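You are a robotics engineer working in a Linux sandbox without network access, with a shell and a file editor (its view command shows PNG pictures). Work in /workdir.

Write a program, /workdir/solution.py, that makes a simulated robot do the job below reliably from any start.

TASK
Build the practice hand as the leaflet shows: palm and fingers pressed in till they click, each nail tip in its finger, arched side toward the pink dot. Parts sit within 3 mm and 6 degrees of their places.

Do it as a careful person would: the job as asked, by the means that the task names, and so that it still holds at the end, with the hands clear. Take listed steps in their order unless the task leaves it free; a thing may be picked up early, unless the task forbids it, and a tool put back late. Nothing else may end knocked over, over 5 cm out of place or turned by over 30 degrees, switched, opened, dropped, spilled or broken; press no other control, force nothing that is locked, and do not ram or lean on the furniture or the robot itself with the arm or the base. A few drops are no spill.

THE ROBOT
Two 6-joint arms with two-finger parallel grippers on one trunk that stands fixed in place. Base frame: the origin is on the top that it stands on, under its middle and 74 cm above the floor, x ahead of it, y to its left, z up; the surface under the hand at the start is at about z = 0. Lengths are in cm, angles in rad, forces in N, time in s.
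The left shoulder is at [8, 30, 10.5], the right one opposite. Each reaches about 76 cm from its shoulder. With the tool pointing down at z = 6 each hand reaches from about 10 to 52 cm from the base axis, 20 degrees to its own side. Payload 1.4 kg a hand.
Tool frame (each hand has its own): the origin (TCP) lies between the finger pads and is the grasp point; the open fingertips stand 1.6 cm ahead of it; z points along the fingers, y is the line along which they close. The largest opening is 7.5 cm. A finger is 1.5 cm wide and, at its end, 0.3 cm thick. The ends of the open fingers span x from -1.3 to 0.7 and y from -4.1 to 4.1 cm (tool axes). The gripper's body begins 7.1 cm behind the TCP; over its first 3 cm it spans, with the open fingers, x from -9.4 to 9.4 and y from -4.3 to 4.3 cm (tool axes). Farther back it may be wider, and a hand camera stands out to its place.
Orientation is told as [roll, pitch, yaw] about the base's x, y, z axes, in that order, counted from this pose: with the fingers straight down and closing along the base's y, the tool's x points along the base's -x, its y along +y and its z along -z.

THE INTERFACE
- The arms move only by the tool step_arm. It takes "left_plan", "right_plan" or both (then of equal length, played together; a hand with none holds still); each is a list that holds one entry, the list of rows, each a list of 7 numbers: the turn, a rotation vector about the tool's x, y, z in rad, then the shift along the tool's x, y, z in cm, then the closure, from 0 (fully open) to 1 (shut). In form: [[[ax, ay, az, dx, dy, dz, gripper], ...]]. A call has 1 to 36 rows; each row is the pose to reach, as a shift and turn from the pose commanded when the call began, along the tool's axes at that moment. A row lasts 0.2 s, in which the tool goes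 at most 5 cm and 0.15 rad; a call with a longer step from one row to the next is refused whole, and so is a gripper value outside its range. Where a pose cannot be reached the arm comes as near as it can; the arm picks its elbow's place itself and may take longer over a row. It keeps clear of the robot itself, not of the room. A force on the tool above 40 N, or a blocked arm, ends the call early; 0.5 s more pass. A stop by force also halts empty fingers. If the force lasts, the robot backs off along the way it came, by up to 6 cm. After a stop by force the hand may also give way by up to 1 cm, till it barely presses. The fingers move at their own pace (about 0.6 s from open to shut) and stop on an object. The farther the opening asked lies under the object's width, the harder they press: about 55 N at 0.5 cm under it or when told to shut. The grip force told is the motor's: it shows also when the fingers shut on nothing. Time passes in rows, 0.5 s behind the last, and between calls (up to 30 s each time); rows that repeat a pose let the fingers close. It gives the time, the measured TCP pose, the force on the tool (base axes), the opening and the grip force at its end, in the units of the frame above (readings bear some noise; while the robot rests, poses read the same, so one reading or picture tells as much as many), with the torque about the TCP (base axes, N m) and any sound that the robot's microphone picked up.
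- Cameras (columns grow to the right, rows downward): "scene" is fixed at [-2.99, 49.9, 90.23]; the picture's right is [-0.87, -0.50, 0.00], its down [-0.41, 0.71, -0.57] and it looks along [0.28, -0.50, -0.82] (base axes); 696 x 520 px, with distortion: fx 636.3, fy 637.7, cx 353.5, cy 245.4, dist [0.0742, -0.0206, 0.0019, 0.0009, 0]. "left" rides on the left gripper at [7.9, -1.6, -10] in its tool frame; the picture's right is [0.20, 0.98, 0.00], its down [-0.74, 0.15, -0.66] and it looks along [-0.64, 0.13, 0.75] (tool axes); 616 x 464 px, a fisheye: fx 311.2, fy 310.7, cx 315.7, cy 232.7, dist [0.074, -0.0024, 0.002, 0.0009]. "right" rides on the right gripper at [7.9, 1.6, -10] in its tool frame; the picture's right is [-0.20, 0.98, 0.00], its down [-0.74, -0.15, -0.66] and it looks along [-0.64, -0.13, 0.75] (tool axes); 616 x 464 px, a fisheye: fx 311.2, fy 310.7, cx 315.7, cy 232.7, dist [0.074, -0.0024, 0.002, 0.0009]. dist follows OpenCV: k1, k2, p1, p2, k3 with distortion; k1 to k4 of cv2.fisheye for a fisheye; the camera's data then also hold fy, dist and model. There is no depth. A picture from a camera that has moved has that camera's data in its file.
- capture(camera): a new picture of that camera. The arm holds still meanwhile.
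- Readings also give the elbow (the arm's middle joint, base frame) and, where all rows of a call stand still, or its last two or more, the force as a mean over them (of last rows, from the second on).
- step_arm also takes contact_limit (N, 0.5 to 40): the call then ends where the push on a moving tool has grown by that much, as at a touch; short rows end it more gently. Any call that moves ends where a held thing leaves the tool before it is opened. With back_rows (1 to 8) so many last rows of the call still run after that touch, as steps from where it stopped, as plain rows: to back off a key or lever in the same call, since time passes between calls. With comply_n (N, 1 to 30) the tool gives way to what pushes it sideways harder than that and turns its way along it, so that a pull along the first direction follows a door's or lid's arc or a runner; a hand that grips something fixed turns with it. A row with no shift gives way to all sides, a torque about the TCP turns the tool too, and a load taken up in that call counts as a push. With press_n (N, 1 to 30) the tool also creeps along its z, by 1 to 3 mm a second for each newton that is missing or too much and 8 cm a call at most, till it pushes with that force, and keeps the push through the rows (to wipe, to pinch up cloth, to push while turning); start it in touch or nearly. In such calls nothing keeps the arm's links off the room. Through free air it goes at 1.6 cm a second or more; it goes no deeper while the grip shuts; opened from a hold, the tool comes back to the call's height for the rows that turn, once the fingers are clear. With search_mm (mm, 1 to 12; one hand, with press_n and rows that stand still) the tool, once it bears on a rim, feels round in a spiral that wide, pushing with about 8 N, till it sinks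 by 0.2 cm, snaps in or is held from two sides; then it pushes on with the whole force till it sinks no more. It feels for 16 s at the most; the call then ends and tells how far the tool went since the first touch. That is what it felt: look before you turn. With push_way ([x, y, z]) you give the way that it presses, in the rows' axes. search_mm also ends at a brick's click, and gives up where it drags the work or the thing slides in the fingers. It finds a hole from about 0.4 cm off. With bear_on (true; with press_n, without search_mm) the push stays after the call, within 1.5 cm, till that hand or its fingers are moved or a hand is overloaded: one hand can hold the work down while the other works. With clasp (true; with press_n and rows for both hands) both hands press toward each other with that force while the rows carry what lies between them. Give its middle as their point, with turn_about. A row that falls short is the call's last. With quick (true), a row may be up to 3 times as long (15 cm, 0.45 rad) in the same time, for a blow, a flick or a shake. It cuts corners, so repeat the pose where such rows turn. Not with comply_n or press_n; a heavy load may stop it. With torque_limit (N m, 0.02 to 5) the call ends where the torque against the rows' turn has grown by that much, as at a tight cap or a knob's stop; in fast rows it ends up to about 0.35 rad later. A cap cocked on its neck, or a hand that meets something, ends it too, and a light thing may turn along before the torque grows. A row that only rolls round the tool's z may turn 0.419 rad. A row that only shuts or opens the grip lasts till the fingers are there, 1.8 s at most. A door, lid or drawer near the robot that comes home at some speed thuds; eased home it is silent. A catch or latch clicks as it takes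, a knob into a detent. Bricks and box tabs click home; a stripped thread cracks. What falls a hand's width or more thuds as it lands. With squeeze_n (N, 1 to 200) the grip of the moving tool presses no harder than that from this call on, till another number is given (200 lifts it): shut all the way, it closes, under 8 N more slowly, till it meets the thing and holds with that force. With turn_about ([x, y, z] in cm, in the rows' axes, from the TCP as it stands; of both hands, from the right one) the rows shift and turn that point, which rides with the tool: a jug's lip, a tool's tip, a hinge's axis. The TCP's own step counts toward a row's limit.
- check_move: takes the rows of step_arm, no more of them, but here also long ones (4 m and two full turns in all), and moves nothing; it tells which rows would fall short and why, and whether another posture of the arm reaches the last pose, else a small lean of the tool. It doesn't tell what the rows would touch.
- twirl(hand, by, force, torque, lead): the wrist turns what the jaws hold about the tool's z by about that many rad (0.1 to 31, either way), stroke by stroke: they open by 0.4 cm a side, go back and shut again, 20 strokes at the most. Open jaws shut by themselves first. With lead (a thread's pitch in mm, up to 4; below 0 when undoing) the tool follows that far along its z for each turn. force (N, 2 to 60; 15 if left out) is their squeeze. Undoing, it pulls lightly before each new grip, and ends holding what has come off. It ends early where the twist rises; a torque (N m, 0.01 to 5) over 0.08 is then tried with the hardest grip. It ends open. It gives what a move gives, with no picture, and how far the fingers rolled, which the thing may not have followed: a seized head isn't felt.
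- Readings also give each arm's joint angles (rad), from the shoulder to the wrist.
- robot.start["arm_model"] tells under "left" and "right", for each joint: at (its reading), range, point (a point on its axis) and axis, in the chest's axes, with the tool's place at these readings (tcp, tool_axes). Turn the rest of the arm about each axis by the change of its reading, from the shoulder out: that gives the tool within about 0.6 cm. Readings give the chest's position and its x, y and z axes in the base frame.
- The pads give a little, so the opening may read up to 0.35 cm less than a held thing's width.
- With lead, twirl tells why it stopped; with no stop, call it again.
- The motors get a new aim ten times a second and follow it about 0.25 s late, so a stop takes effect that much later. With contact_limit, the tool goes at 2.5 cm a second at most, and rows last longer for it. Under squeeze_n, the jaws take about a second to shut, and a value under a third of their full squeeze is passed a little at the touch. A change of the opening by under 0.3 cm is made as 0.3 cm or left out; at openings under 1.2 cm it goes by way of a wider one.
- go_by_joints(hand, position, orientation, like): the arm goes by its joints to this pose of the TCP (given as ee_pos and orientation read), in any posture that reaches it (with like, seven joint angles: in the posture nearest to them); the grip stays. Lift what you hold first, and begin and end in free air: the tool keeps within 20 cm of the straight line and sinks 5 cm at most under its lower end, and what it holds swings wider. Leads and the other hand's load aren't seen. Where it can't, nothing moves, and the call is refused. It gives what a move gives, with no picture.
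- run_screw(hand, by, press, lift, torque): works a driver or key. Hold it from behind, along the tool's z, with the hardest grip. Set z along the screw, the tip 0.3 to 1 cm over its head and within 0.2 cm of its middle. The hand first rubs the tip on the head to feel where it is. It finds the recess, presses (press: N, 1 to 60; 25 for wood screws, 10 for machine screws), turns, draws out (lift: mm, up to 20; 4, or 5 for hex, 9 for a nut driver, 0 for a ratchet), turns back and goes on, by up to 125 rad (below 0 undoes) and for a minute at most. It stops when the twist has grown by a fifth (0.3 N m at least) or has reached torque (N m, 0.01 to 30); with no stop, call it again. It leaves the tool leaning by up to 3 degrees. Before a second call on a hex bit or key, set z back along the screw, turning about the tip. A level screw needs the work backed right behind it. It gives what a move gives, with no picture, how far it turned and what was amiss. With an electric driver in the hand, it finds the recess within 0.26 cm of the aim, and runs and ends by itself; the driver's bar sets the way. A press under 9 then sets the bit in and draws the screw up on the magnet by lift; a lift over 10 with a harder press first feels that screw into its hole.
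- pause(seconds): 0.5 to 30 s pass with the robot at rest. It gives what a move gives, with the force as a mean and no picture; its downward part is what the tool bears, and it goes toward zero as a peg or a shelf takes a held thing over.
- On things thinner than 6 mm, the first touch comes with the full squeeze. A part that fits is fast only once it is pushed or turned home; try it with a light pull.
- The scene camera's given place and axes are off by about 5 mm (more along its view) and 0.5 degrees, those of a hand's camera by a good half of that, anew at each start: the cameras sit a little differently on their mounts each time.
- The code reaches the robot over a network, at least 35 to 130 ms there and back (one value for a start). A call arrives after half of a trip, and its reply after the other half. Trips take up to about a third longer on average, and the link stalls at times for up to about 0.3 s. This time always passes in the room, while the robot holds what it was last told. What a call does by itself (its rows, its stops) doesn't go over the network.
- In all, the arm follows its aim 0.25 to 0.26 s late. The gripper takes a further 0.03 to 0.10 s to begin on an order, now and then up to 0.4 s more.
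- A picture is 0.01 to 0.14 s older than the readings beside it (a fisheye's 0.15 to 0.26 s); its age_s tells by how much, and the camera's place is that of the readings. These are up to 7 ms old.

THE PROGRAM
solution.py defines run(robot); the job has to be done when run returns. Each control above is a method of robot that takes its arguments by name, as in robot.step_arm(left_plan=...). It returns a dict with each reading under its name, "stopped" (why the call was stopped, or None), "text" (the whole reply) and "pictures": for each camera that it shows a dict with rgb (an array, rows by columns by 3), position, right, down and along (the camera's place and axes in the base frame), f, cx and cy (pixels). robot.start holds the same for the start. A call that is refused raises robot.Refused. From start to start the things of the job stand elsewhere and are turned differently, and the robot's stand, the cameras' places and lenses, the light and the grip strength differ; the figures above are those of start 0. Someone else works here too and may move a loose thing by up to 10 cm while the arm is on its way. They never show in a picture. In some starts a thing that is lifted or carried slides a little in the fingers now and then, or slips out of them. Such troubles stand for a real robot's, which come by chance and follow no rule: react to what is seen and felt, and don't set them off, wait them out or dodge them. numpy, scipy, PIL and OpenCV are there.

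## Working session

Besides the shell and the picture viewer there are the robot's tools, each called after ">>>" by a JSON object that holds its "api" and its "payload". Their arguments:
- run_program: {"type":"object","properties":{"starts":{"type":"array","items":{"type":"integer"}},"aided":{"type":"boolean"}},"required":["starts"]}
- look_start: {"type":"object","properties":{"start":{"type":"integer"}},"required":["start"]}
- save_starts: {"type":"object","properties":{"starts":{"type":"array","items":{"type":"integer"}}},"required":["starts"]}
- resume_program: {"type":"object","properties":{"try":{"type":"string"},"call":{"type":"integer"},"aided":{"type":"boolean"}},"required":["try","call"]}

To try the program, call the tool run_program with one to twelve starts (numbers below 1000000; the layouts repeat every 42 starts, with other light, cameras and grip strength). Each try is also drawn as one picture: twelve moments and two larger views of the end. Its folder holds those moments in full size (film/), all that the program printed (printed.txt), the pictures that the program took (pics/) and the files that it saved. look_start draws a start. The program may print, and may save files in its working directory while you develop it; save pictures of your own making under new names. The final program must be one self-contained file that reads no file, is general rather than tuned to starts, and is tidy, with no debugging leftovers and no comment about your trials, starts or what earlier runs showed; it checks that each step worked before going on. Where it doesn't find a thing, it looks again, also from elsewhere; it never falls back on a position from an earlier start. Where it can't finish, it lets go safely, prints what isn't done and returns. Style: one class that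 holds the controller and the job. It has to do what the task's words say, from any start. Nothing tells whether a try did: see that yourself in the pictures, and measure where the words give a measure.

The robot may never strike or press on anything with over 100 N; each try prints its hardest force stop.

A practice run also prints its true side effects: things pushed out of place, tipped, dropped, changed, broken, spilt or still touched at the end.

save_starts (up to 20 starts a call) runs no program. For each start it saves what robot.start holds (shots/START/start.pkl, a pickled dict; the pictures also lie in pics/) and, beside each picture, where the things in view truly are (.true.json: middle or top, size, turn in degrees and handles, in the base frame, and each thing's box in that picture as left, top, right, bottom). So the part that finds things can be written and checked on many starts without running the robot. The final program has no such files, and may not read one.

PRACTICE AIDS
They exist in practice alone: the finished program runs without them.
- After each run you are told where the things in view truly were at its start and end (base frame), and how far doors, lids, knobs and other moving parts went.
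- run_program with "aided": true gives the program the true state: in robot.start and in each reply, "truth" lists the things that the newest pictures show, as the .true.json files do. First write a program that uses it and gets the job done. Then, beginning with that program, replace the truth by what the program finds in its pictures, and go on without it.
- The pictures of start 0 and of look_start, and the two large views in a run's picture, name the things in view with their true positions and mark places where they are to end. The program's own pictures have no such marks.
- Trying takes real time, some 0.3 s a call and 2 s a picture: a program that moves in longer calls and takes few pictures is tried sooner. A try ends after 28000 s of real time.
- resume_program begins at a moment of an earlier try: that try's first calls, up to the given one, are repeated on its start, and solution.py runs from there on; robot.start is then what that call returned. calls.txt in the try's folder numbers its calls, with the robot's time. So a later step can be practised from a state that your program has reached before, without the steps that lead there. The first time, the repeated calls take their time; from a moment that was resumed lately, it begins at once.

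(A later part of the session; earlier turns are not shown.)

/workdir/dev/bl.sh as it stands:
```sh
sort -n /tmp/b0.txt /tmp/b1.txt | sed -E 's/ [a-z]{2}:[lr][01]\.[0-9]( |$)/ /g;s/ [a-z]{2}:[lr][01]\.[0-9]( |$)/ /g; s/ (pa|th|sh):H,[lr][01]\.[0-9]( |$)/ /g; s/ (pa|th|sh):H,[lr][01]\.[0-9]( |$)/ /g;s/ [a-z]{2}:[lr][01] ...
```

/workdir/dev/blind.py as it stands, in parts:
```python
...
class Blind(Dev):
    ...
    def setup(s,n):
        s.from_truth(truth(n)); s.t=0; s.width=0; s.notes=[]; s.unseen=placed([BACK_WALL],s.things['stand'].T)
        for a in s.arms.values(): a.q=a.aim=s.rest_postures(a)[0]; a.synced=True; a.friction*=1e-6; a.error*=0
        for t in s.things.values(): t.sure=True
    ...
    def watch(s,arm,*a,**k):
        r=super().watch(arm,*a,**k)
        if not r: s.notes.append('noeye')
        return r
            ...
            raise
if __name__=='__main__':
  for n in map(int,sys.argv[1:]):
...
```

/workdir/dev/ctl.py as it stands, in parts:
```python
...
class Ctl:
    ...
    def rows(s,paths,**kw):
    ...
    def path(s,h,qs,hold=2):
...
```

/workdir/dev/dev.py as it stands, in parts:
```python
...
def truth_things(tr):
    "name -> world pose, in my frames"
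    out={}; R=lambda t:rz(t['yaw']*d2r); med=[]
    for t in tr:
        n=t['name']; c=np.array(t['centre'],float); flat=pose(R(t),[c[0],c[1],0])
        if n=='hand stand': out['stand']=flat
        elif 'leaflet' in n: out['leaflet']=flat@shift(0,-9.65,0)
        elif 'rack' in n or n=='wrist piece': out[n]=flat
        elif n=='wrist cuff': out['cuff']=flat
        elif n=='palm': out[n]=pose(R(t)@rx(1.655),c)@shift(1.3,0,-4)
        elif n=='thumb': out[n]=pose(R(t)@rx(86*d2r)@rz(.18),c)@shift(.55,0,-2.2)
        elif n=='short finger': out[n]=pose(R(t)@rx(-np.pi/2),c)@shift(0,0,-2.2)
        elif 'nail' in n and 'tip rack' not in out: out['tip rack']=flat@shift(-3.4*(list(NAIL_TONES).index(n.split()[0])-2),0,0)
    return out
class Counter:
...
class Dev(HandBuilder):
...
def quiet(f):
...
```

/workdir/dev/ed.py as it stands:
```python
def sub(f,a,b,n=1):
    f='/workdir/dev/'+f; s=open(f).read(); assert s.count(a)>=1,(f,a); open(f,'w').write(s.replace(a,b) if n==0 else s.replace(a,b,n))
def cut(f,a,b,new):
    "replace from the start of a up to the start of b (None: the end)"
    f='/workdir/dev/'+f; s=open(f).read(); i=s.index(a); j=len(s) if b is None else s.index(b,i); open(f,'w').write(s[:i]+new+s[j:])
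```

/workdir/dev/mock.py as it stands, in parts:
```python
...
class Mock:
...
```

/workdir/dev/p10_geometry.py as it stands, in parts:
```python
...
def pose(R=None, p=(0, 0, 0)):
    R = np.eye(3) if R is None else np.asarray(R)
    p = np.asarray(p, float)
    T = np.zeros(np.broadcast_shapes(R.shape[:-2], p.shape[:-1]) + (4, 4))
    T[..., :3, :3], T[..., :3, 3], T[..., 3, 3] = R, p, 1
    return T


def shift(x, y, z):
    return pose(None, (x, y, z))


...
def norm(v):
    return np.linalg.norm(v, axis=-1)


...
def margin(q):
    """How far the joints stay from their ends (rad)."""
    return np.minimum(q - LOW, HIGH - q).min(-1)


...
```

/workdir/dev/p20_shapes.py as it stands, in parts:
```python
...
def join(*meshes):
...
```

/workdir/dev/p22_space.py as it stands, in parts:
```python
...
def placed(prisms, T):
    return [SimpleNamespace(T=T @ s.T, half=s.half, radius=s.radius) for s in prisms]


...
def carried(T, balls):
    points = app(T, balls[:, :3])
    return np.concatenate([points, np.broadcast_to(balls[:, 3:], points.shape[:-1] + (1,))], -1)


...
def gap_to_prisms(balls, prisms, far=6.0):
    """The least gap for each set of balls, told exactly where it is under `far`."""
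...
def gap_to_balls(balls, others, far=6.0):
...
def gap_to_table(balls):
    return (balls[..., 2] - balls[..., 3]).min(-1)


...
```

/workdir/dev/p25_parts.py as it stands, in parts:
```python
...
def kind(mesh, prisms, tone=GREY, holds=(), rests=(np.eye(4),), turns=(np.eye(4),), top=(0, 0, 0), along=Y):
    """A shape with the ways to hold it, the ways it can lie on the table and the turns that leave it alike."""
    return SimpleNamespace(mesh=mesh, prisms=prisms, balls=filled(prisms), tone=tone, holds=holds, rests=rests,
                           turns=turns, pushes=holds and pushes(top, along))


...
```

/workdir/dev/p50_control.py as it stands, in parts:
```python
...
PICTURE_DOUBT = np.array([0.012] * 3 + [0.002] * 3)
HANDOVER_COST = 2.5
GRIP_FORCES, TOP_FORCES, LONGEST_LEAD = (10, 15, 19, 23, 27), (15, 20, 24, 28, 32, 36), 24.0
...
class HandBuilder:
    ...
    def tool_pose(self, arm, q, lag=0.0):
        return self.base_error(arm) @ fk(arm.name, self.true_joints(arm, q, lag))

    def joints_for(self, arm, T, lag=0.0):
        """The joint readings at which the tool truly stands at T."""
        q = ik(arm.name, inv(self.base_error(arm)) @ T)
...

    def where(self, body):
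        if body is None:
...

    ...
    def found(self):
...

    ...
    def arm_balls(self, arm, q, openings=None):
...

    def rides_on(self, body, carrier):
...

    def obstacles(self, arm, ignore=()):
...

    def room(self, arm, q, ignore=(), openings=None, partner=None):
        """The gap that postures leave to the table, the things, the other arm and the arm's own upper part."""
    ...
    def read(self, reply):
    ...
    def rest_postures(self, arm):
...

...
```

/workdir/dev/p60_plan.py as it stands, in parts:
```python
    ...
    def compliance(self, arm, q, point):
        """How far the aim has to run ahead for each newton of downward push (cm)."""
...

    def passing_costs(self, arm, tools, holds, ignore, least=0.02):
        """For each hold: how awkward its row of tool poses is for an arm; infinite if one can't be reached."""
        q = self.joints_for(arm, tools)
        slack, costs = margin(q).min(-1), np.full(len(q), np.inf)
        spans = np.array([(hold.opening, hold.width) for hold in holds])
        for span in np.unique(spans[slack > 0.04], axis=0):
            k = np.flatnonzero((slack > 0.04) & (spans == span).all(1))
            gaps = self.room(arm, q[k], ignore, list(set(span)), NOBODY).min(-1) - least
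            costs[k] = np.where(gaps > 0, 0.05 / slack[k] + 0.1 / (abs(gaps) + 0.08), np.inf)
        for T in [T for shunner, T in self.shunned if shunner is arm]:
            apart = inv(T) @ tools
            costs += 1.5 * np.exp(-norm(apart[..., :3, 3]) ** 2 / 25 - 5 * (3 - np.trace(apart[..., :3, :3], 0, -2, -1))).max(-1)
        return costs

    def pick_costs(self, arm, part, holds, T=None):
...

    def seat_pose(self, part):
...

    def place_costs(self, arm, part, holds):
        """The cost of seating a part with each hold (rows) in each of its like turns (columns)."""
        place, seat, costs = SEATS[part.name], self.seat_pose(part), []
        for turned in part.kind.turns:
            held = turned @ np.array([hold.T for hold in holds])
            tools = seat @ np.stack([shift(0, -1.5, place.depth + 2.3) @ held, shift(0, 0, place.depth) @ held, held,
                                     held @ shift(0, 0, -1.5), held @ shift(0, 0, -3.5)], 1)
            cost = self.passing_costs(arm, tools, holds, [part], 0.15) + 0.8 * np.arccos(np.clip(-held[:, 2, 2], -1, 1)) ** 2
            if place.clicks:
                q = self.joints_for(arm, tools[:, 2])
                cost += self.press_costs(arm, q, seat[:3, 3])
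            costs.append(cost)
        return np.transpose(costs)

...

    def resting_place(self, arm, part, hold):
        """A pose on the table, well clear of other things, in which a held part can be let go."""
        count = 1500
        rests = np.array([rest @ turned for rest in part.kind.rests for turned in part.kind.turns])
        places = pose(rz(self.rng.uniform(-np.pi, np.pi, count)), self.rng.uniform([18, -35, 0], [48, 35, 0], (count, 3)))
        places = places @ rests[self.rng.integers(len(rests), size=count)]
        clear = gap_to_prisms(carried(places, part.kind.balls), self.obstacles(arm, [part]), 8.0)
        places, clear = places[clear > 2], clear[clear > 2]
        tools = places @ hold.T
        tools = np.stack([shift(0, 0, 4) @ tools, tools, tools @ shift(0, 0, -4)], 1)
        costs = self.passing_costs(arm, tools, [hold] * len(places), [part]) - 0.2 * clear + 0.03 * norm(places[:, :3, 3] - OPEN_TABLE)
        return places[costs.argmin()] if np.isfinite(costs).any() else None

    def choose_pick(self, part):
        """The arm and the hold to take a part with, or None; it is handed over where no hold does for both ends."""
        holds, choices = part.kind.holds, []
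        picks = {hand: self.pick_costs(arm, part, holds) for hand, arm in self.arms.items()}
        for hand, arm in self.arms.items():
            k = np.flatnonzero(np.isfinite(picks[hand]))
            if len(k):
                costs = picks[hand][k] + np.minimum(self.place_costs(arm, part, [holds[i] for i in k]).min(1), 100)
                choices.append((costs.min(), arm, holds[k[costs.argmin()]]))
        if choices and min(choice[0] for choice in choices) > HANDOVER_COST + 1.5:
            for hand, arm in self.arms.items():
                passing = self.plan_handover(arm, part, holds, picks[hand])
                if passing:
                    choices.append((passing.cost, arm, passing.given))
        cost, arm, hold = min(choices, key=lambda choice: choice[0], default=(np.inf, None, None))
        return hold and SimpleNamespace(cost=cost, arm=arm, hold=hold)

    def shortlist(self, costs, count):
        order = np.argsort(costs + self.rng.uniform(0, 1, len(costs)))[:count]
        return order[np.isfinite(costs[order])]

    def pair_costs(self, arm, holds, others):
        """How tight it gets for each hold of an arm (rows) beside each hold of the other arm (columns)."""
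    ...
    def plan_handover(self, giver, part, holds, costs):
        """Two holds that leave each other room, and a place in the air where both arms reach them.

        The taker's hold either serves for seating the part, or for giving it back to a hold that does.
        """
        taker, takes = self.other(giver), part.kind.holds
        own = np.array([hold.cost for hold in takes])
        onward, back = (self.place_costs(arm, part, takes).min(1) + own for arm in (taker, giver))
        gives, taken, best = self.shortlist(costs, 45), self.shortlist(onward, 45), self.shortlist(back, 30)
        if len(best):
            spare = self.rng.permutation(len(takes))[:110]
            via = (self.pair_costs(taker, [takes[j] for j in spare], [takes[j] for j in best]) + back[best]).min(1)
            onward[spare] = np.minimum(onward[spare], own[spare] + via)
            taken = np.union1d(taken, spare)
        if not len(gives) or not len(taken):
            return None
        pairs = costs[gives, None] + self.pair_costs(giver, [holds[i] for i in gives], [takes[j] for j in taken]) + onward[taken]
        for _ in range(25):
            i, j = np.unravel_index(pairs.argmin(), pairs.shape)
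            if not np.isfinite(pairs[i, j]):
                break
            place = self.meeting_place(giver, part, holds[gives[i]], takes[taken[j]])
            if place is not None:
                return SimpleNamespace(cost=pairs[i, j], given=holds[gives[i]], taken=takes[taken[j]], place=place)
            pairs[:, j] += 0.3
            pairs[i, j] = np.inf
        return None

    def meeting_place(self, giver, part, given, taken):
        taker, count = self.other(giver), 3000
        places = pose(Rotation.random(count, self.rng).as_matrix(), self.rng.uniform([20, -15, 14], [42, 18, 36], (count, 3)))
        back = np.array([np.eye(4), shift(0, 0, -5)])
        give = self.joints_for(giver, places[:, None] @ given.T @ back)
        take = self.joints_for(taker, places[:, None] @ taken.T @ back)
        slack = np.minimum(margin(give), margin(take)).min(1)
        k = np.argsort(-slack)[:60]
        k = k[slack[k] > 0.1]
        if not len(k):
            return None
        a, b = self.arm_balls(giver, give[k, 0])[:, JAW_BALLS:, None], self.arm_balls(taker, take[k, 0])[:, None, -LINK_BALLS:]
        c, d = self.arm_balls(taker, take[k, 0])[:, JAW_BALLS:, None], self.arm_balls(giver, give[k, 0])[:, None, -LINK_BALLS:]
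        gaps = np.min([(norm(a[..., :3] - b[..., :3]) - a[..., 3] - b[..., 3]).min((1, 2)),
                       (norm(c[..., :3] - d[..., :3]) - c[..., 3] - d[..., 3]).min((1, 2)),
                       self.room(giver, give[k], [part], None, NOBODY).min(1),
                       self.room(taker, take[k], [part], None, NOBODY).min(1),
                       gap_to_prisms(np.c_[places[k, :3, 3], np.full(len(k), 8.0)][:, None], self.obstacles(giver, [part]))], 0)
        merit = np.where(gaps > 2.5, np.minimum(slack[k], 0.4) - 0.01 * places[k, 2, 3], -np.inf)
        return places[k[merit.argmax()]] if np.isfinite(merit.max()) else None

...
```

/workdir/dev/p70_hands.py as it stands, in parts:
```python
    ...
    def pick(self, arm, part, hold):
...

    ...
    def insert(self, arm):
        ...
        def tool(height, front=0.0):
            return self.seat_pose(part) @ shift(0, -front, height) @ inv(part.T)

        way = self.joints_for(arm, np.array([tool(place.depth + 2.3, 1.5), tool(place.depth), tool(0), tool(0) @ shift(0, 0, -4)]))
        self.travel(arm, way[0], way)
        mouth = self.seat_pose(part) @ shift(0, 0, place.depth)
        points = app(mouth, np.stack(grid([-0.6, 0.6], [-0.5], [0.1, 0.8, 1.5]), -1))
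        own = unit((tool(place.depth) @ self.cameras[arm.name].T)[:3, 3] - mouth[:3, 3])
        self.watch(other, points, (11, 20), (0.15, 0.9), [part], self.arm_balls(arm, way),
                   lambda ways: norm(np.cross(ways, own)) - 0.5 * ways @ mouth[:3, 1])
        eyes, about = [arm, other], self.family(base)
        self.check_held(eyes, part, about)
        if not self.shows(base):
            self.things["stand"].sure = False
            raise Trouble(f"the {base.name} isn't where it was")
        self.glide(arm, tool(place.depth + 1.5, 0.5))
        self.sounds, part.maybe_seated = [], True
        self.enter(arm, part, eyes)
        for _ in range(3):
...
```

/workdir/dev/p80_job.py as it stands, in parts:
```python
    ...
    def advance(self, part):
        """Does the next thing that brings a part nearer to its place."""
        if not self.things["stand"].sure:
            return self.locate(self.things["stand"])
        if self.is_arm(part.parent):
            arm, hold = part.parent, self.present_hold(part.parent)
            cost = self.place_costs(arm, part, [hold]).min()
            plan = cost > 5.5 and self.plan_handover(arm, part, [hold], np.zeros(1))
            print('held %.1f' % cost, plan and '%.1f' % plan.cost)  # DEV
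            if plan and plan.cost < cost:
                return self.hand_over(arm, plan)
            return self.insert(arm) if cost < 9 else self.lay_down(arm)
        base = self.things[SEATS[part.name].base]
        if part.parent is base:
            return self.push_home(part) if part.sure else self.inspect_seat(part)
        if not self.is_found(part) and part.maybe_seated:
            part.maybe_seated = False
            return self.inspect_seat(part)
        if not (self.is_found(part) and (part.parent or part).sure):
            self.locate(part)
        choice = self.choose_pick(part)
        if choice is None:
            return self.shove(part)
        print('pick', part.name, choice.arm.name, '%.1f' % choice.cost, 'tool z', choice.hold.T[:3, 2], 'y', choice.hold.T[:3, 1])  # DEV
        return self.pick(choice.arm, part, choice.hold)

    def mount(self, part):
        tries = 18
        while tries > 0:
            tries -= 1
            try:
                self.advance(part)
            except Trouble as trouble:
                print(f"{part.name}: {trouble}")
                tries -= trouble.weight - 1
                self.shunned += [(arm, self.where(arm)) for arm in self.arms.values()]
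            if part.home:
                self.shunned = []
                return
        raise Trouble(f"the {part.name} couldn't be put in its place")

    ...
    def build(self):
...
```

```bash
cd /workdir/dev; cat > expl.py <<'E'
from blind import *
def explain(s,arm,q,ignore=(),openings=None,partner=None):
    other=s.other(arm); q=np.asarray(q)
    jaws,body,upper,fore=np.split(s.arm_balls(arm,q,openings),[-LINK_BALLS-BODY_BALLS,-LINK_BALLS,4-LINK_BALLS],-2)
    groups={'jaws':jaws,'body':body+[0,0,0,.7],'fore':fore+[0,0,0,.7]}
    if arm.held is not None and not any(arm.held is i for i in ignore): groups['held']=carried(s.tool_pose(arm,q)@arm.held.T,arm.held.kind.balls)
    partner=s.arm_balls(other,other.q) if partner is None else partner
    out=[]
    for g,b in groups.items():
        out.append((gap_to_table(b),g,'table')); out.append((gap_to_balls(b,partner,3.0),g,'other'))
        for i,f in enumerate(FIXTURES+s.unseen): out.append((gap_to_prisms(b,[f]),g,'fix%d'%i))
        for t in s.found():
            if not s.rides_on(t,arm) and not any(t is i for i in ignore): out.append((gap_to_prisms(b,placed(t.kind.prisms,s.where(t))),g,t.name))
    out.sort(key=lambda o:o[0]); return 'room %.2f slack %.2f J%d '%(s.room(arm,q,ignore,openings,partner),margin(q),np.minimum(q-LOW,HIGH-q).argmin()+1)+' '.join('%s-%s:%.2f'%(g,n,x) for x,g,n in out[:3])
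if __name__=='__main__':
    s=Blind(Mock(27)); s.setup(27)
    s.mount(s.things['cuff'])
    p=s.things['wrist piece']; c=s.choose_pick(p)
    try: s.pick(c.arm,p,c.hold)
    except Trouble as e: print(e); print(explain(s,c.arm,s.joints_for(c.arm,s.where(p)@c.hold.T),[p]))
    s=Blind(Mock(5)); s.setup(5)
    for n,pl in list(SEATS.items())[:-1]: s.put(s.things[n],s.things[pl.base],pl.T,IN_SEAT)
    p=s.things['blue nail']; H=p.kind.holds; print(s.things['stand'].T[:3,3])
    for a in s.arms.values():
        pk=s.pick_costs(a,p,H); pl=s.place_costs(a,p,H)[:,0]; print(a.name,np.isfinite(pk).sum(),np.isfinite(pl).sum(),np.min(pk+pl))
        seat=s.seat_pose(p); rows=[]
        for h in H:
            if h.cost==1: continue
            q=s.joints_for(a,seat@h.T)
            if margin(q)>0.04: rows.append((s.room(a,q,[p],[h.opening,h.width],NOBODY),explain(s,a,q,[p],[h.opening,h.width],NOBODY),h.cost,h.T[:3,2].round(2),h.T[:3,1].round(0)))
        for r in sorted(rows,key=lambda r:-r[0])[:5]: print(r[1:])
E
python expl.py 2>&1 | tail -20
```

```text
held 0.7 False
   peck 0 miss ( -0.0  -0.0  -0.0|-0.0  0.0 -0.0) off ( -0.0  -0.0   3.0|-0.0  0.0 -0.0)
   peck 1 miss ( -0.0  -0.0  -0.0|-0.0  0.0 -0.0) off ( -0.0  -0.0  -6.5|-0.0  0.0 -0.0)
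   down ( -0.0  -0.0  -3.0|-0.0  0.0  0.0)
   released (  0.0   0.0   0.0| 0.0  0.0  0.0) []
no room for the jaws at the wrist piece
room -1.97 slack 0.76 J3 jaws-other:-1.97 body-other:-1.67 body-palm:0.25
[29.   0.7  0. ]
left 0 2 inf
('room 0.40 slack 0.12 J4 jaws-short finger:0.40 jaws-teal nail:0.41 jaws-ring finger:0.73', 0.0, array([ 0.34,  0.  , -0.94]), array([0., 1., 0.]))
('room 0.28 slack 0.27 J4 jaws-teal nail:0.28 jaws-short finger:0.40 jaws-ring finger:0.64', 0.0, array([ 0.42,  0.  , -0.91]), array([0., 1., 0.]))
('room 0.17 slack 0.42 J4 jaws-teal nail:0.17 jaws-short finger:0.41 jaws-ring finger:0.54', 0.0, array([ 0.5 ,  0.  , -0.87]), array([0., 1., 0.]))
('room 0.11 slack 0.55 J4 jaws-teal nail:0.11 jaws-short finger:0.41 jaws-ring finger:0.44', 0.0, array([ 0.57,  0.  , -0.82]), array([0., 1., 0.]))
('room 0.10 slack 0.69 J4 jaws-teal nail:0.10 jaws-ring finger:0.34 jaws-short finger:0.41', 0.0, array([ 0.64,  0.  , -0.77]), array([0., 1., 0.]))
right 24 0 inf
('room 0.10 slack 0.93 J3 jaws-ring finger:0.10 jaws-teal nail:0.12 jaws-short finger:0.32', 3.0, array([ 0.  ,  0.87, -0.5 ]), array([-1.,  0.,  0.]))
('room 0.09 slack 0.73 J3 jaws-ring finger:0.09 jaws-teal nail:0.20 jaws-short finger:0.29', 3.0, array([ 0.  ,  0.94, -0.34]), array([-1.,  0.,  0.]))
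('room 0.09 slack 0.36 J3 jaws-ring finger:0.09 jaws-teal nail:0.21 jaws-short finger:0.24', 3.0, array([ 0.,  1., -0.]), array([-1.,  0.,  0.]))
('room 0.09 slack 0.53 J3 jaws-ring finger:0.09 jaws-teal nail:0.20 jaws-short finger:0.27', 3.0, array([ 0.  ,  0.98, -0.17]), array([-1.,  0.,  0.]))
('room 0.05 slack 0.70 J4 jaws-teal nail:0.05 jaws-ring finger:0.14 jaws-short finger:0.40', 3.0, array([ 0.  ,  0.64, -0.77]), array([-1.,  0.,  0.]))
```

```bash
cd /workdir/dev; cat > t3.py <<'E'
from expl import *
s=Blind(Mock(27)); s.setup(27)
with contextlib.redirect_stdout(io.StringIO()): s.mount(s.things['cuff'])
p=s.things['wrist piece']; c=s.choose_pick(p); print(c.arm.name,s.where(p)[:3,3],[ (a.q.round(2),s.where(a)[:3,3]) for a in s.arms.values()])
try: s.pick(c.arm,p,c.hold)
except Trouble as e: print(e); print([ (a.q.round(2),s.where(a)[:3,3]) for a in s.arms.values()])
E
python t3.py
```

```text
right [17.1 27.8  0. ] [(array([-0.64,  0.13,  1.9 ,  0.95, -0.21,  0.91]), array([31.   , 11.207,  6.753])), (array([-0.5, -0.5,  1.6,  1. ,  0. ,  0. ]), array([ 29.675, -42.934,  34.199]))]
no room for the jaws at the wrist piece
[(array([ 0.5, -0.5,  1.6,  1. ,  0. , -0. ]), array([29.675, 42.934, 34.199])), (array([ 1.44,  0.64,  1.43,  0.31, -0.2 ,  0.21]), array([15.719, 24.699,  5.169]))]
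```

```bash
cd /workdir/dev; cat > e.py <<'E'
from ed import *
sub('p60_plan.py','''def passing_costs(self, arm, tools, holds, ignore, least=0.02):''','''def passing_costs(self, arm, tools, holds, ignore, care=0.1):''')
sub('p60_plan.py','''        spans = np.array([(hold.opening, hold.width) for hold in holds])
''','''        spans, other = np.array([(hold.opening, hold.width) for hold in holds]), self.other(arm)
        parked = self.arm_balls(other, self.rest_postures(other)[0])[-LINK_BALLS:] + [0, 0, 0, 1.0]
''')
sub('p60_plan.py','''list(set(span)), NOBODY).min(-1) - least
            costs[k] = np.where(gaps > 0, 0.05 / slack[k] + 0.1 / (abs(gaps) + 0.08), np.inf)''','''list(set(span)), parked).min(-1)
            costs[k] = np.where(gaps > 0.02, 0.05 / slack[k] + care / (abs(gaps) + 0.06), np.inf)''')
sub('p60_plan.py','[part], 0.15)','[part], 0.25)',0)
E
python e.py; (python blind.py $(seq 0 2 41) >/tmp/b0.txt 2>&1 &); timeout 575 python blind.py $(seq 1 2 41) >/tmp/b1.txt 2>&1; bash bl.sh
```

```text
0 cu:l0.9,noeye wr:l0.5,noeye pa:H,H,l1.8 pu:lE1.3 1083/20
1 cu:r1.0,noeye wr:l0.5,noeye pa:S,H,r0.4 th:H,r2.0 sh:H,H,r1.1 1108/25
2 cu:l0.9,noeye wr:l0.5,noeye pa:H,H,l1.8 sh:S,H,H,l2.2 1168/53
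3 cu:l1.1,noeye wr:l0.5,noeye sh:S,H,L,H,r1.0 1147/47
4 cu:l0.9,noeye wr:l0.5,noeye mi:r1.6,LIMIT-0.03 sh:H,H,r1.3 pu:H,H,r1.2 1146/26
5 cu:S,l0.9,noeye pa:S,H,r1.5 ri:l5.1 th:H,H,l0.5 sh:H,H,r1.3 pu:rE1.2 te:rE1.6 bl:rE2.6 1185/37
6 cu:r1.0,noeye wr:l0.5,noeye pa:S,H,r0.4 mi:r1.6,LIMIT-0.01 th:S,H,l1.4 sh:S,H,r1.2 1118/36
7 cu:? pa:H,H,l1.9 mi:r2.5 ri:r2.1 re:lE0.8 pu:r2.0 ye:lE1.1 1025/20
8 cu:l1.0,noeye wr:r0.5,noeye pa:H,H,l2.1 th:H,H,l0.6 sh:H,H,r1.1 1142/23
9 cu:r0.9,noeye wr:l0.4,noeye sh:H,l2.2 1060/36
10 cu:r0.9,noeye mi:r2.1 th:H,H,r1.0 pu:rE1.3 ye:rE1.2 bl:rE2.7 1061/17
11 cu:l1.0,noeye wr:r0.5,noeye mi:H,H,r1.1 ri:H,H,r1.0 sh:L,H,r1.0 pu:H,H,r1.3 bl:H,H,r1.9 1387/32
12 cu:l0.9,noeye wr:l0.5,noeye 1022/20
13 cu:l1.0,noeye wr:l0.5,noeye pa:H,H,l2.2 mi:r4.3,LIMIT-0.01 ri:r3.7,push2.7 th:H,H,l0.6 sh:H,H,r3.1 re:lE0.8 pu:lE1.2 ye:lE1.1 te:lE1.6 bl:lE2.7 1163/21
14 cu:l0.9,noeye wr:l0.5,noeye pa:S,L,L,H,l0.3 th:H,r3.3,noeye pu:H,H,r1.1 1194/25
15 cu:l0.9,noeye wr:l0.5,noeye pa:H,r2.3 mi:r2.5 ri:r2.1 re:lE0.8 pu:r2.0 ye:lE1.1 1034/21
16 cu:l0.9,noeye wr:l0.5,noeye pa:H,r2.3 mi:r2.5,LIMIT-0.03 ri:r2.1 sh:H,l2.5 re:lE0.8 pu:r2.0 ye:lE1.2 1029/20
17 cu:r0.9,noeye wr:l0.6,noeye sh:H,H,r1.1 1074/24
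18 cu:l1.0,noeye mi:H,H,r0.9 ri:H,H,r1.2 th:H,H,r0.9 pu:H,H,r1.2 1324/26
19 cu:l0.9,noeye wr:l0.5,noeye 1035/24
20 wr:l0.4,noeye pa:H,l0.3,noeye th:H,l1.1,noeye sh:H,l2.2 pu:H,H,r1.0 1096/20
21 cu:l1.0,noeye wr:l0.6,noeye pa:S,H,H,l2.1 th:? sh:H,H,r1.1 1021/20
22 cu:r1.0,noeye wr:L,r0.6 sh:H,H,r0.9 te:lE1.8 1149/34
23 cu:l0.9,noeye wr:l0.5,noeye pa:H,r2.3 mi:r2.5 ri:r2.1 sh:S,H,H,r1.6 re:lE0.8 pu:H,H,r2.0 ye:lE1.1 1168/44
24 cu:l1.0,noeye mi:r2.1 th:H,H,r0.9 sh:H,H,r1.1 pu:H,H,r1.2 bl:H,H,r1.3 1265/25
25 cu:r1.0,noeye wr:l0.5,noeye pa:S,H,r0.4 sh:H,l2.3 1093/26
26 cu:l0.9,noeye wr:l0.5,noeye sh:H,l2.3 te:lE2.0 bl:l2.7 1052/19
27 cu:l0.9,noeye pa:H,l0.4,noeye 1059/33
28 cu:r1.0,noeye pa:S,H,r1.1 mi:H,H,r1.1 ri:H,H,r1.2 th:H,H,r1.5 sh:L,L,H,r0.9 1344/29
29 cu:l1.0,noeye wr:l0.5,noeye sh:H,l2.3 bl:l2.7 1066/32
30 cu:l1.0,noeye wr:l0.5,noeye 1049/27
31 cu:l0.9,noeye wr:l0.6,noeye th:H,H,l0.5 1102/29
32 cu:r0.9,noeye wr:? pa:H,H,l1.9 pu:H,H,r1.1 1112/32
33 cu:l0.9,noeye wr:l0.5,noeye pa:S,H,r1.7 ri:r2.2 th:? 968/28
34 cu:l0.9,noeye wr:l0.5,noeye pa:S,H,H,l1.9 mi:r2.5,LIMIT-0.02 ri:r2.1,LIMIT-0.03 th:H,H,l0.5 sh:H,l2.5 re:lE0.8 pu:r2.0 ye:lE1.1 1140/19
35 wr:l0.5,noeye pa:H,H,l1.9 sh:H,H,r1.2 1109/29
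36 cu:l0.9,noeye wr:r0.6,noeye th:S,H,l0.6 sh:H,L,<no way to set the shor>,L,<no way to set the shor>,L,<no way to set the shor>,FAIL 1004/37
37 cu:r1.0,noeye wr:l0.5,noeye th:H,r2.0 sh:S,H,H,r1.1 1099/33
38 cu:r0.9,noeye wr:L,l0.4,noeye pa:S,L,H,l0.3,noeye th:S,H,r0.9 sh:H,H,r1.3 1230/38
39 cu:l0.9,noeye wr:l0.5,noeye mi:r1.6,LIMIT-0.04 th:H,r2.0 1041/15
40 cu:l1.0,noeye sh:H,H,r1.1 te:lE1.8 bl:rE2.7,noeye 1082/23
```

```bash
cd /workdir/dev; tail -1 /tmp/b1.txt; cat > t3.py <<'E'
from expl import *
for a in sys.argv[1:]:
    n,name=a.split(':'); s=Blind(Mock(int(n))); s.setup(int(n))
    for m,pl in SEATS.items():
        if m.startswith(name): break
        s.put(s.things[m],s.things[pl.base],pl.T,IN_SEAT)
    p=s.things[m]; H=p.kind.holds; print(a,'stand',s.things['stand'].T[:2,3],'part',s.where(p)[:3,3])
    for arm in s.arms.values():
        pk=s.pick_costs(arm,p,H); pl=s.place_costs(arm,p,H).min(1); print(' ',arm.name,'picks',np.isfinite(pk).sum(),np.sort(pk)[:3],'places',np.isfinite(pl).sum(),np.sort(pl)[:3],'both',np.min(pk+pl))
        for k in np.argsort(pl)[:3]:
            if np.isfinite(pl[k]): h=H[k]; q=s.joints_for(arm,s.seat_pose(p)@h.T); print('     ',h.T[:3,2].round(2),h.T[:3,1].round(2),explain(s,arm,q,[p],[h.opening,h.width],NOBODY),'c%.2f'%s.compliance(arm,q,s.seat_pose(p)[:3,3]))
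        r=s.plan_handover(arm,p,H,pk); print('   handover',r and (r.cost,r.given.T[:3,2],r.taken.T[:3,2]))
E
python t3.py 36:sh 5:ri 13:mi 13:sh 28:sh
```

```text
39 cu:l0.9,noeye wr:l0.5,noeye pa:H,r0.4 in:l0.4 mi:r1.6,LIMIT-0.04 ri:r1.4 th:H,r2.0 sh:H,r1.2 re:l1.2 pu:r1.2 ye:r1.2 te:r1.2 bl:r1.1 1041/15
36:sh stand [31.  5.] part [46.552  3.933  0.9  ]
  left picks 3 [0.667 0.695 0.762] places 2 [2.19  2.622   inf] both inf
      [ 0.5   0.   -0.87] [0. 1. 0.] room 0.32 slack 0.41 J4 jaws-ring finger:0.32 body-middle finger:0.91 jaws-middle finger:1.20 c0.32
      [ 0.5   0.   -0.87] [0. 1. 0.] room 0.30 slack 0.39 J4 jaws-ring finger:0.30 jaws-middle finger:1.02 body-middle finger:1.33 c0.33
   handover (np.float64(9.33184762284891), array([ 0.   ,  0.866, -0.5  ]), array([-0.   , -0.966,  0.259]))
  right picks 0 [inf inf inf] places 46 [0.926 1.001 1.095] both inf
      [-0.5   0.   -0.87] [-0. -1.  0.] room 0.42 slack 0.40 J4 jaws-ring finger:0.42 jaws-middle finger:2.08 jaws-palm:2.64 c0.36
      [-0.71  0.   -0.71] [-0. -1.  0.] room 0.83 slack 0.72 J4 jaws-ring finger:0.83 jaws-palm:2.58 jaws-middle finger:2.86 c0.48
      [-0.5   0.   -0.87] [-0. -1.  0.] room 0.30 slack 0.42 J4 jaws-ring finger:0.30 jaws-middle finger:1.82 jaws-palm:2.21 c0.35
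   handover None
5:ri stand [29.   0.7] part [ 50.786 -16.21    1.8  ]
  left picks 12 [0.165 0.194 0.202] places 5 [1.926 1.957 3.201] both 5.5526696790479075
      [ 0.5   0.   -0.87] [0. 1. 0.] room 0.30 slack 0.50 J4 jaws-middle finger:0.30 jaws-index finger:1.82 body-middle finger:2.87 c0.38
      [ 0.5   0.   -0.87] [0. 1. 0.] room 0.32 slack 0.52 J4 jaws-middle finger:0.32 jaws-index finger:1.85 body-middle finger:2.41 c0.37
      [ 0.71  0.   -0.71] [0. 1. 0.] room 0.13 slack 0.89 J4 jaws-middle finger:0.13 jaws-index finger:0.99 body-middle finger:2.43 c0.57
   handover (np.float64(7.116142990509166), array([ 0.75 , -0.433, -0.5  ]), array([-0.707,  0.707,  0.   ]))
  right picks 90 [0.076 0.078 0.081] places 10 [1.397 1.582 1.707] both inf
      [-0.43  0.25 -0.87] [0.5  0.87 0.  ] room 0.27 slack 0.12 J6 jaws-middle finger:0.27 jaws-index finger:2.20 jaws-other:3.00 c0.43
      [-0.61  0.35 -0.71] [-0.5  -0.87  0.  ] room 0.22 slack 0.42 J4 jaws-middle finger:0.22 jaws-index finger:2.15 jaws-other:3.00 c0.38
      [-0.75  0.43 -0.5 ] [-0.5  -0.87  0.  ] room 0.30 slack 0.56 J5 jaws-middle finger:0.30 jaws-index finger:2.23 jaws-other:3.00 c0.45
   handover (np.float64(7.717849094255833), array([-0.183,  0.683, -0.707]), array([0.966, 0.259, 0.   ]))
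13:mi stand [36. 25.] part [41.41  -6.985  1.8  ]
  left picks 65 [0.135 0.137 0.141] places 7 [1.602 1.76  1.861] both inf
      [-0.5   0.5  -0.71] [-0.71 -0.71  0.  ] room 0.27 slack 0.33 J4 jaws-index finger:0.27 jaws-other:3.00 body-other:3.00 c0.31
      [-0.5   0.5  -0.71] [0.71 0.71 0.  ] room 0.21 slack 0.31 J6 jaws-index finger:0.21 jaws-other:3.00 body-other:3.00 c0.41
      [-0.61  0.61 -0.5 ] [0.71 0.71 0.  ] room 0.29 slack 0.40 J6 jaws-index finger:0.29 jaws-other:3.00 body-other:3.00 c0.45
   handover (np.float64(7.86889431926387), array([ 0.   ,  0.707, -0.707]), array([-0.612, -0.354,  0.707]))
  right picks 134 [0.095 0.1   0.111] places 28 [3.871 3.929 4.266] both 4.690612521846146
      [-0.93 -0.25 -0.26] [ 0.26 -0.97  0.  ] room 0.75 slack 0.32 J3 jaws-index finger:0.75 jaws-other:3.00 body-other:3.00 c0.94
      [-0.87 -0.5  -0.  ] [ 0.5  -0.87  0.  ] room 0.56 slack 0.25 J5 jaws-index finger:0.56 jaws-other:3.00 body-other:3.00 c0.77
      [-0.75  0.43 -0.5 ] [-0.5  -0.87  0.  ] room 0.57 slack 0.32 J3 jaws-index finger:0.57 jaws-other:3.00 body-other:3.00 c1.10
   handover (np.float64(10.096319020449418), array([-0.683,  0.183, -0.707]), array([0.   , 0.966, 0.259]))
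13:sh stand [36. 25.] part [13.691  3.5    0.9  ]
  left picks 8 [0.601 0.648 0.668] places 1 [4.224   inf   inf] both inf
      [-0.61  0.61 -0.5 ] [0.71 0.71 0.  ] room 0.02 slack 0.38 J4 jaws-ring finger:0.02 jaws-middle finger:1.86 jaws-palm:2.21 c0.43
   handover (np.float64(11.64375420149058), array([ 0.   ,  0.966, -0.259]), array([-0.612, -0.354,  0.707]))
  right picks 2 [0.654 0.935   inf] places 29 [3.118 3.385 3.483] both inf
      [-0.87  0.   -0.5 ] [-0. -1.  0.] room 0.90 slack 0.54 J3 jaws-ring finger:0.90 jaws-palm:2.57 jaws-middle finger:2.93 c0.91
      [-0.87  0.   -0.5 ] [-0. -1.  0.] room 0.55 slack 0.52 J3 jaws-ring finger:0.55 jaws-palm:2.32 jaws-middle finger:2.52 c0.90
      [-0.93 -0.25 -0.26] [ 0.26 -0.97  0.  ] room 0.70 slack 0.57 J5 jaws-ring finger:0.70 jaws-palm:2.59 jaws-middle finger:2.76 c0.86
   handover (np.float64(10.39159667035807), array([ 0.,  1., -0.]), array([-0.224, -0.837,  0.5  ]))
28:sh stand [36. -5.] part [ 53.665 -34.172   0.9  ]
  left picks 0 [inf inf inf] places 0 [inf inf inf] both inf
   handover None
  right picks 2 [1.006 1.013   inf] places 36 [0.911 0.98  1.018] both inf
      [-0.5   0.   -0.87] [0. 1. 0.] room 0.88 slack 0.14 J6 jaws-ring finger:0.88 jaws-palm:2.59 jaws-middle finger:2.91 c0.42
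      [-0.71  0.   -0.71] [-0. -1.  0.] room 0.83 slack 0.47 J4 jaws-ring finger:0.83 jaws-palm:2.58 jaws-middle finger:2.86 c0.37
      [-0.68  0.18 -0.71] [-0.26 -0.97  0.  ] room 0.51 slack 0.70 J4 jaws-ring finger:0.51 jaws-middle finger:2.56 jaws-palm:2.58 c0.44
   handover None
```

```bash
cd /workdir/dev; cat > e.py <<'E'
from ed import *
cut('p60_plan.py','    def resting_place','    def shortlist','''    def resting_place(self, arm, part, hold):
        """A pose on the table, clear of other things, in which a held part can be let go and is best taken again."""
        count = 2000
        rests = np.array([rest @ turned for rest in part.kind.rests for turned in part.kind.turns])
        places = pose(rz(self.rng.uniform(-np.pi, np.pi, count)), self.rng.uniform([18, -35, 0], [48, 35, 0], (count, 3)))
        places = places @ rests[self.rng.integers(len(rests), size=count)]
        places = places @ pose(rz(self.rng.uniform(-0.4, 0.4, count) * (len(part.kind.rests) == 8)))
        clear = gap_to_prisms(carried(places, part.kind.balls), self.obstacles(arm, [part]), 8.0)
        places, clear = places[clear > 2], clear[clear > 2]
        tools = places @ hold.T
        tools = np.stack([shift(0, 0, 4) @ tools, tools, tools @ shift(0, 0, -4)], 1)
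        costs = self.passing_costs(arm, tools, [hold] * len(places), [part]) - 0.2 * clear + 0.03 * norm(places[:, :3, 3] - OPEN_TABLE)
        return min(places[self.shortlist(costs, 6)], key=lambda T: self.choose_pick(part, T).cost, default=None)

    def choose_pick(self, part, T=None):
        """The arm and the hold to take a part with, if any; it is handed over where no hold does for both ends."""
        holds, choices = part.kind.holds, []
        picks = {hand: self.pick_costs(arm, part, holds, T) for hand, arm in self.arms.items()}
        for hand, arm in self.arms.items():
            k = np.flatnonzero(np.isfinite(picks[hand]))
            if len(k):
                costs = picks[hand][k] + np.minimum(self.place_costs(arm, part, [holds[i] for i in k]).min(1), 100)
                choices.append((costs.min(), arm, holds[k[costs.argmin()]]))
        if choices and min(choice[0] for choice in choices) > HANDOVER_COST + 1.5:
            for hand, arm in self.arms.items():
                passing = self.plan_handover(arm, part, holds, picks[hand])
                if passing:
                    choices.append((passing.cost, arm, passing.given))
        cost, arm, hold = min(choices, key=lambda choice: choice[0], default=(np.inf, None, None))
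        return SimpleNamespace(cost=cost, arm=arm, hold=hold)

''')
sub('p80_job.py','if choice is None:','if choice.hold is None:')
cut('p60_plan.py','        gives, taken, best =','    def meeting_place','''        gives, taken, best = self.shortlist(costs, 45), self.shortlist(onward, 45), self.shortlist(back, 30)
        returned = {}
        if len(best):
            spare = self.rng.permutation(len(takes))[:110]
            via = self.pair_costs(taker, [takes[j] for j in spare], [takes[j] for j in best]) + back[best] + own[spare, None]
            returned = {j: takes[best[row.argmin()]] for j, row in zip(spare, via) if row.min() < onward[j]}
            onward[spare] = np.minimum(onward[spare], via.min(1))
            taken = np.union1d(taken, spare)
        if not len(gives) or not len(taken):
            return None
        pairs = costs[gives, None] + self.pair_costs(giver, [holds[i] for i in gives], [takes[j] for j in taken]) + onward[taken]
        for _ in range(25):
            i, j = np.unravel_index(pairs.argmin(), pairs.shape)
            if not np.isfinite(pairs[i, j]):
                break
            given, take = holds[gives[i]], takes[taken[j]]
            place = self.meeting_place(giver, part, given, take)
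            if place is not None and taken[j] in returned and self.meeting_place(taker, part, take, returned[taken[j]]) is None:
                pairs[:, j] = np.inf
            elif place is not None:
                return SimpleNamespace(cost=pairs[i, j], given=given, taken=take, place=place)
            pairs[:, j] += 0.3
            pairs[i, j] = np.inf
        return None

''')
cut('p70_hands.py','        self.watch(other, points','        eyes, about =','''        for reach in ((11, 20), (20, 28)):
            if self.watch(other, points, reach, (0.15, 0.9), [part], self.arm_balls(arm, way),
                          lambda ways: norm(np.cross(ways, own)) - 0.5 * ways @ mouth[:3, 1]):
                break
''')
E
python e.py; (python blind.py 36 28 14 >/tmp/b0.txt 2>&1 &); timeout 575 python blind.py 11 38 3 41 >/tmp/b1.txt 2>&1; bash bl.sh
```

```text
3 cu:l1.1,noeye wr:l0.5,noeye sh:S,H,H,l2.6 1106/40
11 cu:l1.0,noeye wr:r0.5,noeye mi:H,H,r1.1 ri:H,H,r1.0 sh:H,H,r4.5 pu:H,H,r1.3 bl:H,H,r1.9 1384/31
14 cu:l0.9,noeye wr:l0.5,noeye pa:S,H,l1.0,noeye th:H,r3.3,noeye,noeye pu:H,H,r1.1 1171/38
28 cu:r1.0,noeye wr:l0.6,noeye pa:S,H,H,l2.1 mi:H,H,r1.1 ri:H,H,r1.2 th:H,H,r0.9 sh:L,H,r1.0 1359/41
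36 cu:l0.9,noeye th:S,H,l1.3 sh:H,L,H,r1.7 1154/51
38 cu:r0.9,noeye wr:L,l0.4,noeye pa:S,H,r0.4 th:S,H,l0.6 sh:H,H,r1.1 1174/51
41 cu:l1.0,noeye pa:S,H,r0.4 th:H,H,r1.7 sh:S,H,r0.9 pu:H,H,r1.2 bl:rE3.2 1229/44
```

```bash
cd /workdir/dev; grep -n "def resting_place" -A3 p60_plan.py | head; grep -n "returned" p60_plan.py | head -3; grep -n "for reach in ((11" p70_hands.py; ls ../runs | tail -3; ps aux | grep python | head -5
```

```text
61:    def resting_place(self, arm, part, hold):
62-        """A pose on the table, clear of other things, in which a held part can be let go and is best taken again."""
63-        count = 2000
64-        rests = np.array([rest @ turned for rest in part.kind.rests for turned in part.kind.turns])
115:        returned = {}
119:            returned = {j: takes[best[row.argmin()]] for j, row in zip(spare, via) if row.min() < onward[j]}
131:            if place is not None and taken[j] in returned and self.meeting_place(taker, part, take, returned[taken[j]]) is None:
188:        for reach in ((11, 20), (20, 28)):
031_start27
031_start28
031_start3
agent     6461  0.0  0.0   4320  2684 ?        S    10:46   0:00 grep python
```

```bash
cd /workdir/dev; cat > e.py <<'E'
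from ed import *
sub('p80_job.py','tries = 18','tries = TRIES')
sub('p50_control.py','HANDOVER_COST = 2.5','HANDOVER_COST, TRIES = 2.5, 18')
E
python e.py; cat > whole.py <<'E'
import sys; sys.path.insert(0,'/workdir/dev')
import lib; lib.TRIES=12
from dev import *
def run(robot):
    quiet(lambda: Dev(Counter(robot)).build())
E
cat > build.py <<'E'
import glob
def source():
    s=''.join(open(f).read() for f in sorted(glob.glob('/workdir/dev/p[0-9][0-9]_*.py')))
    return ''.join(l for l in s.splitlines(True) if not l.rstrip().endswith('# DEV'))
if __name__=='__main__':
    open('/workdir/solution.py','w').write(source())
E
cp whole.py ../solution.py
```

```text
(no output)
```

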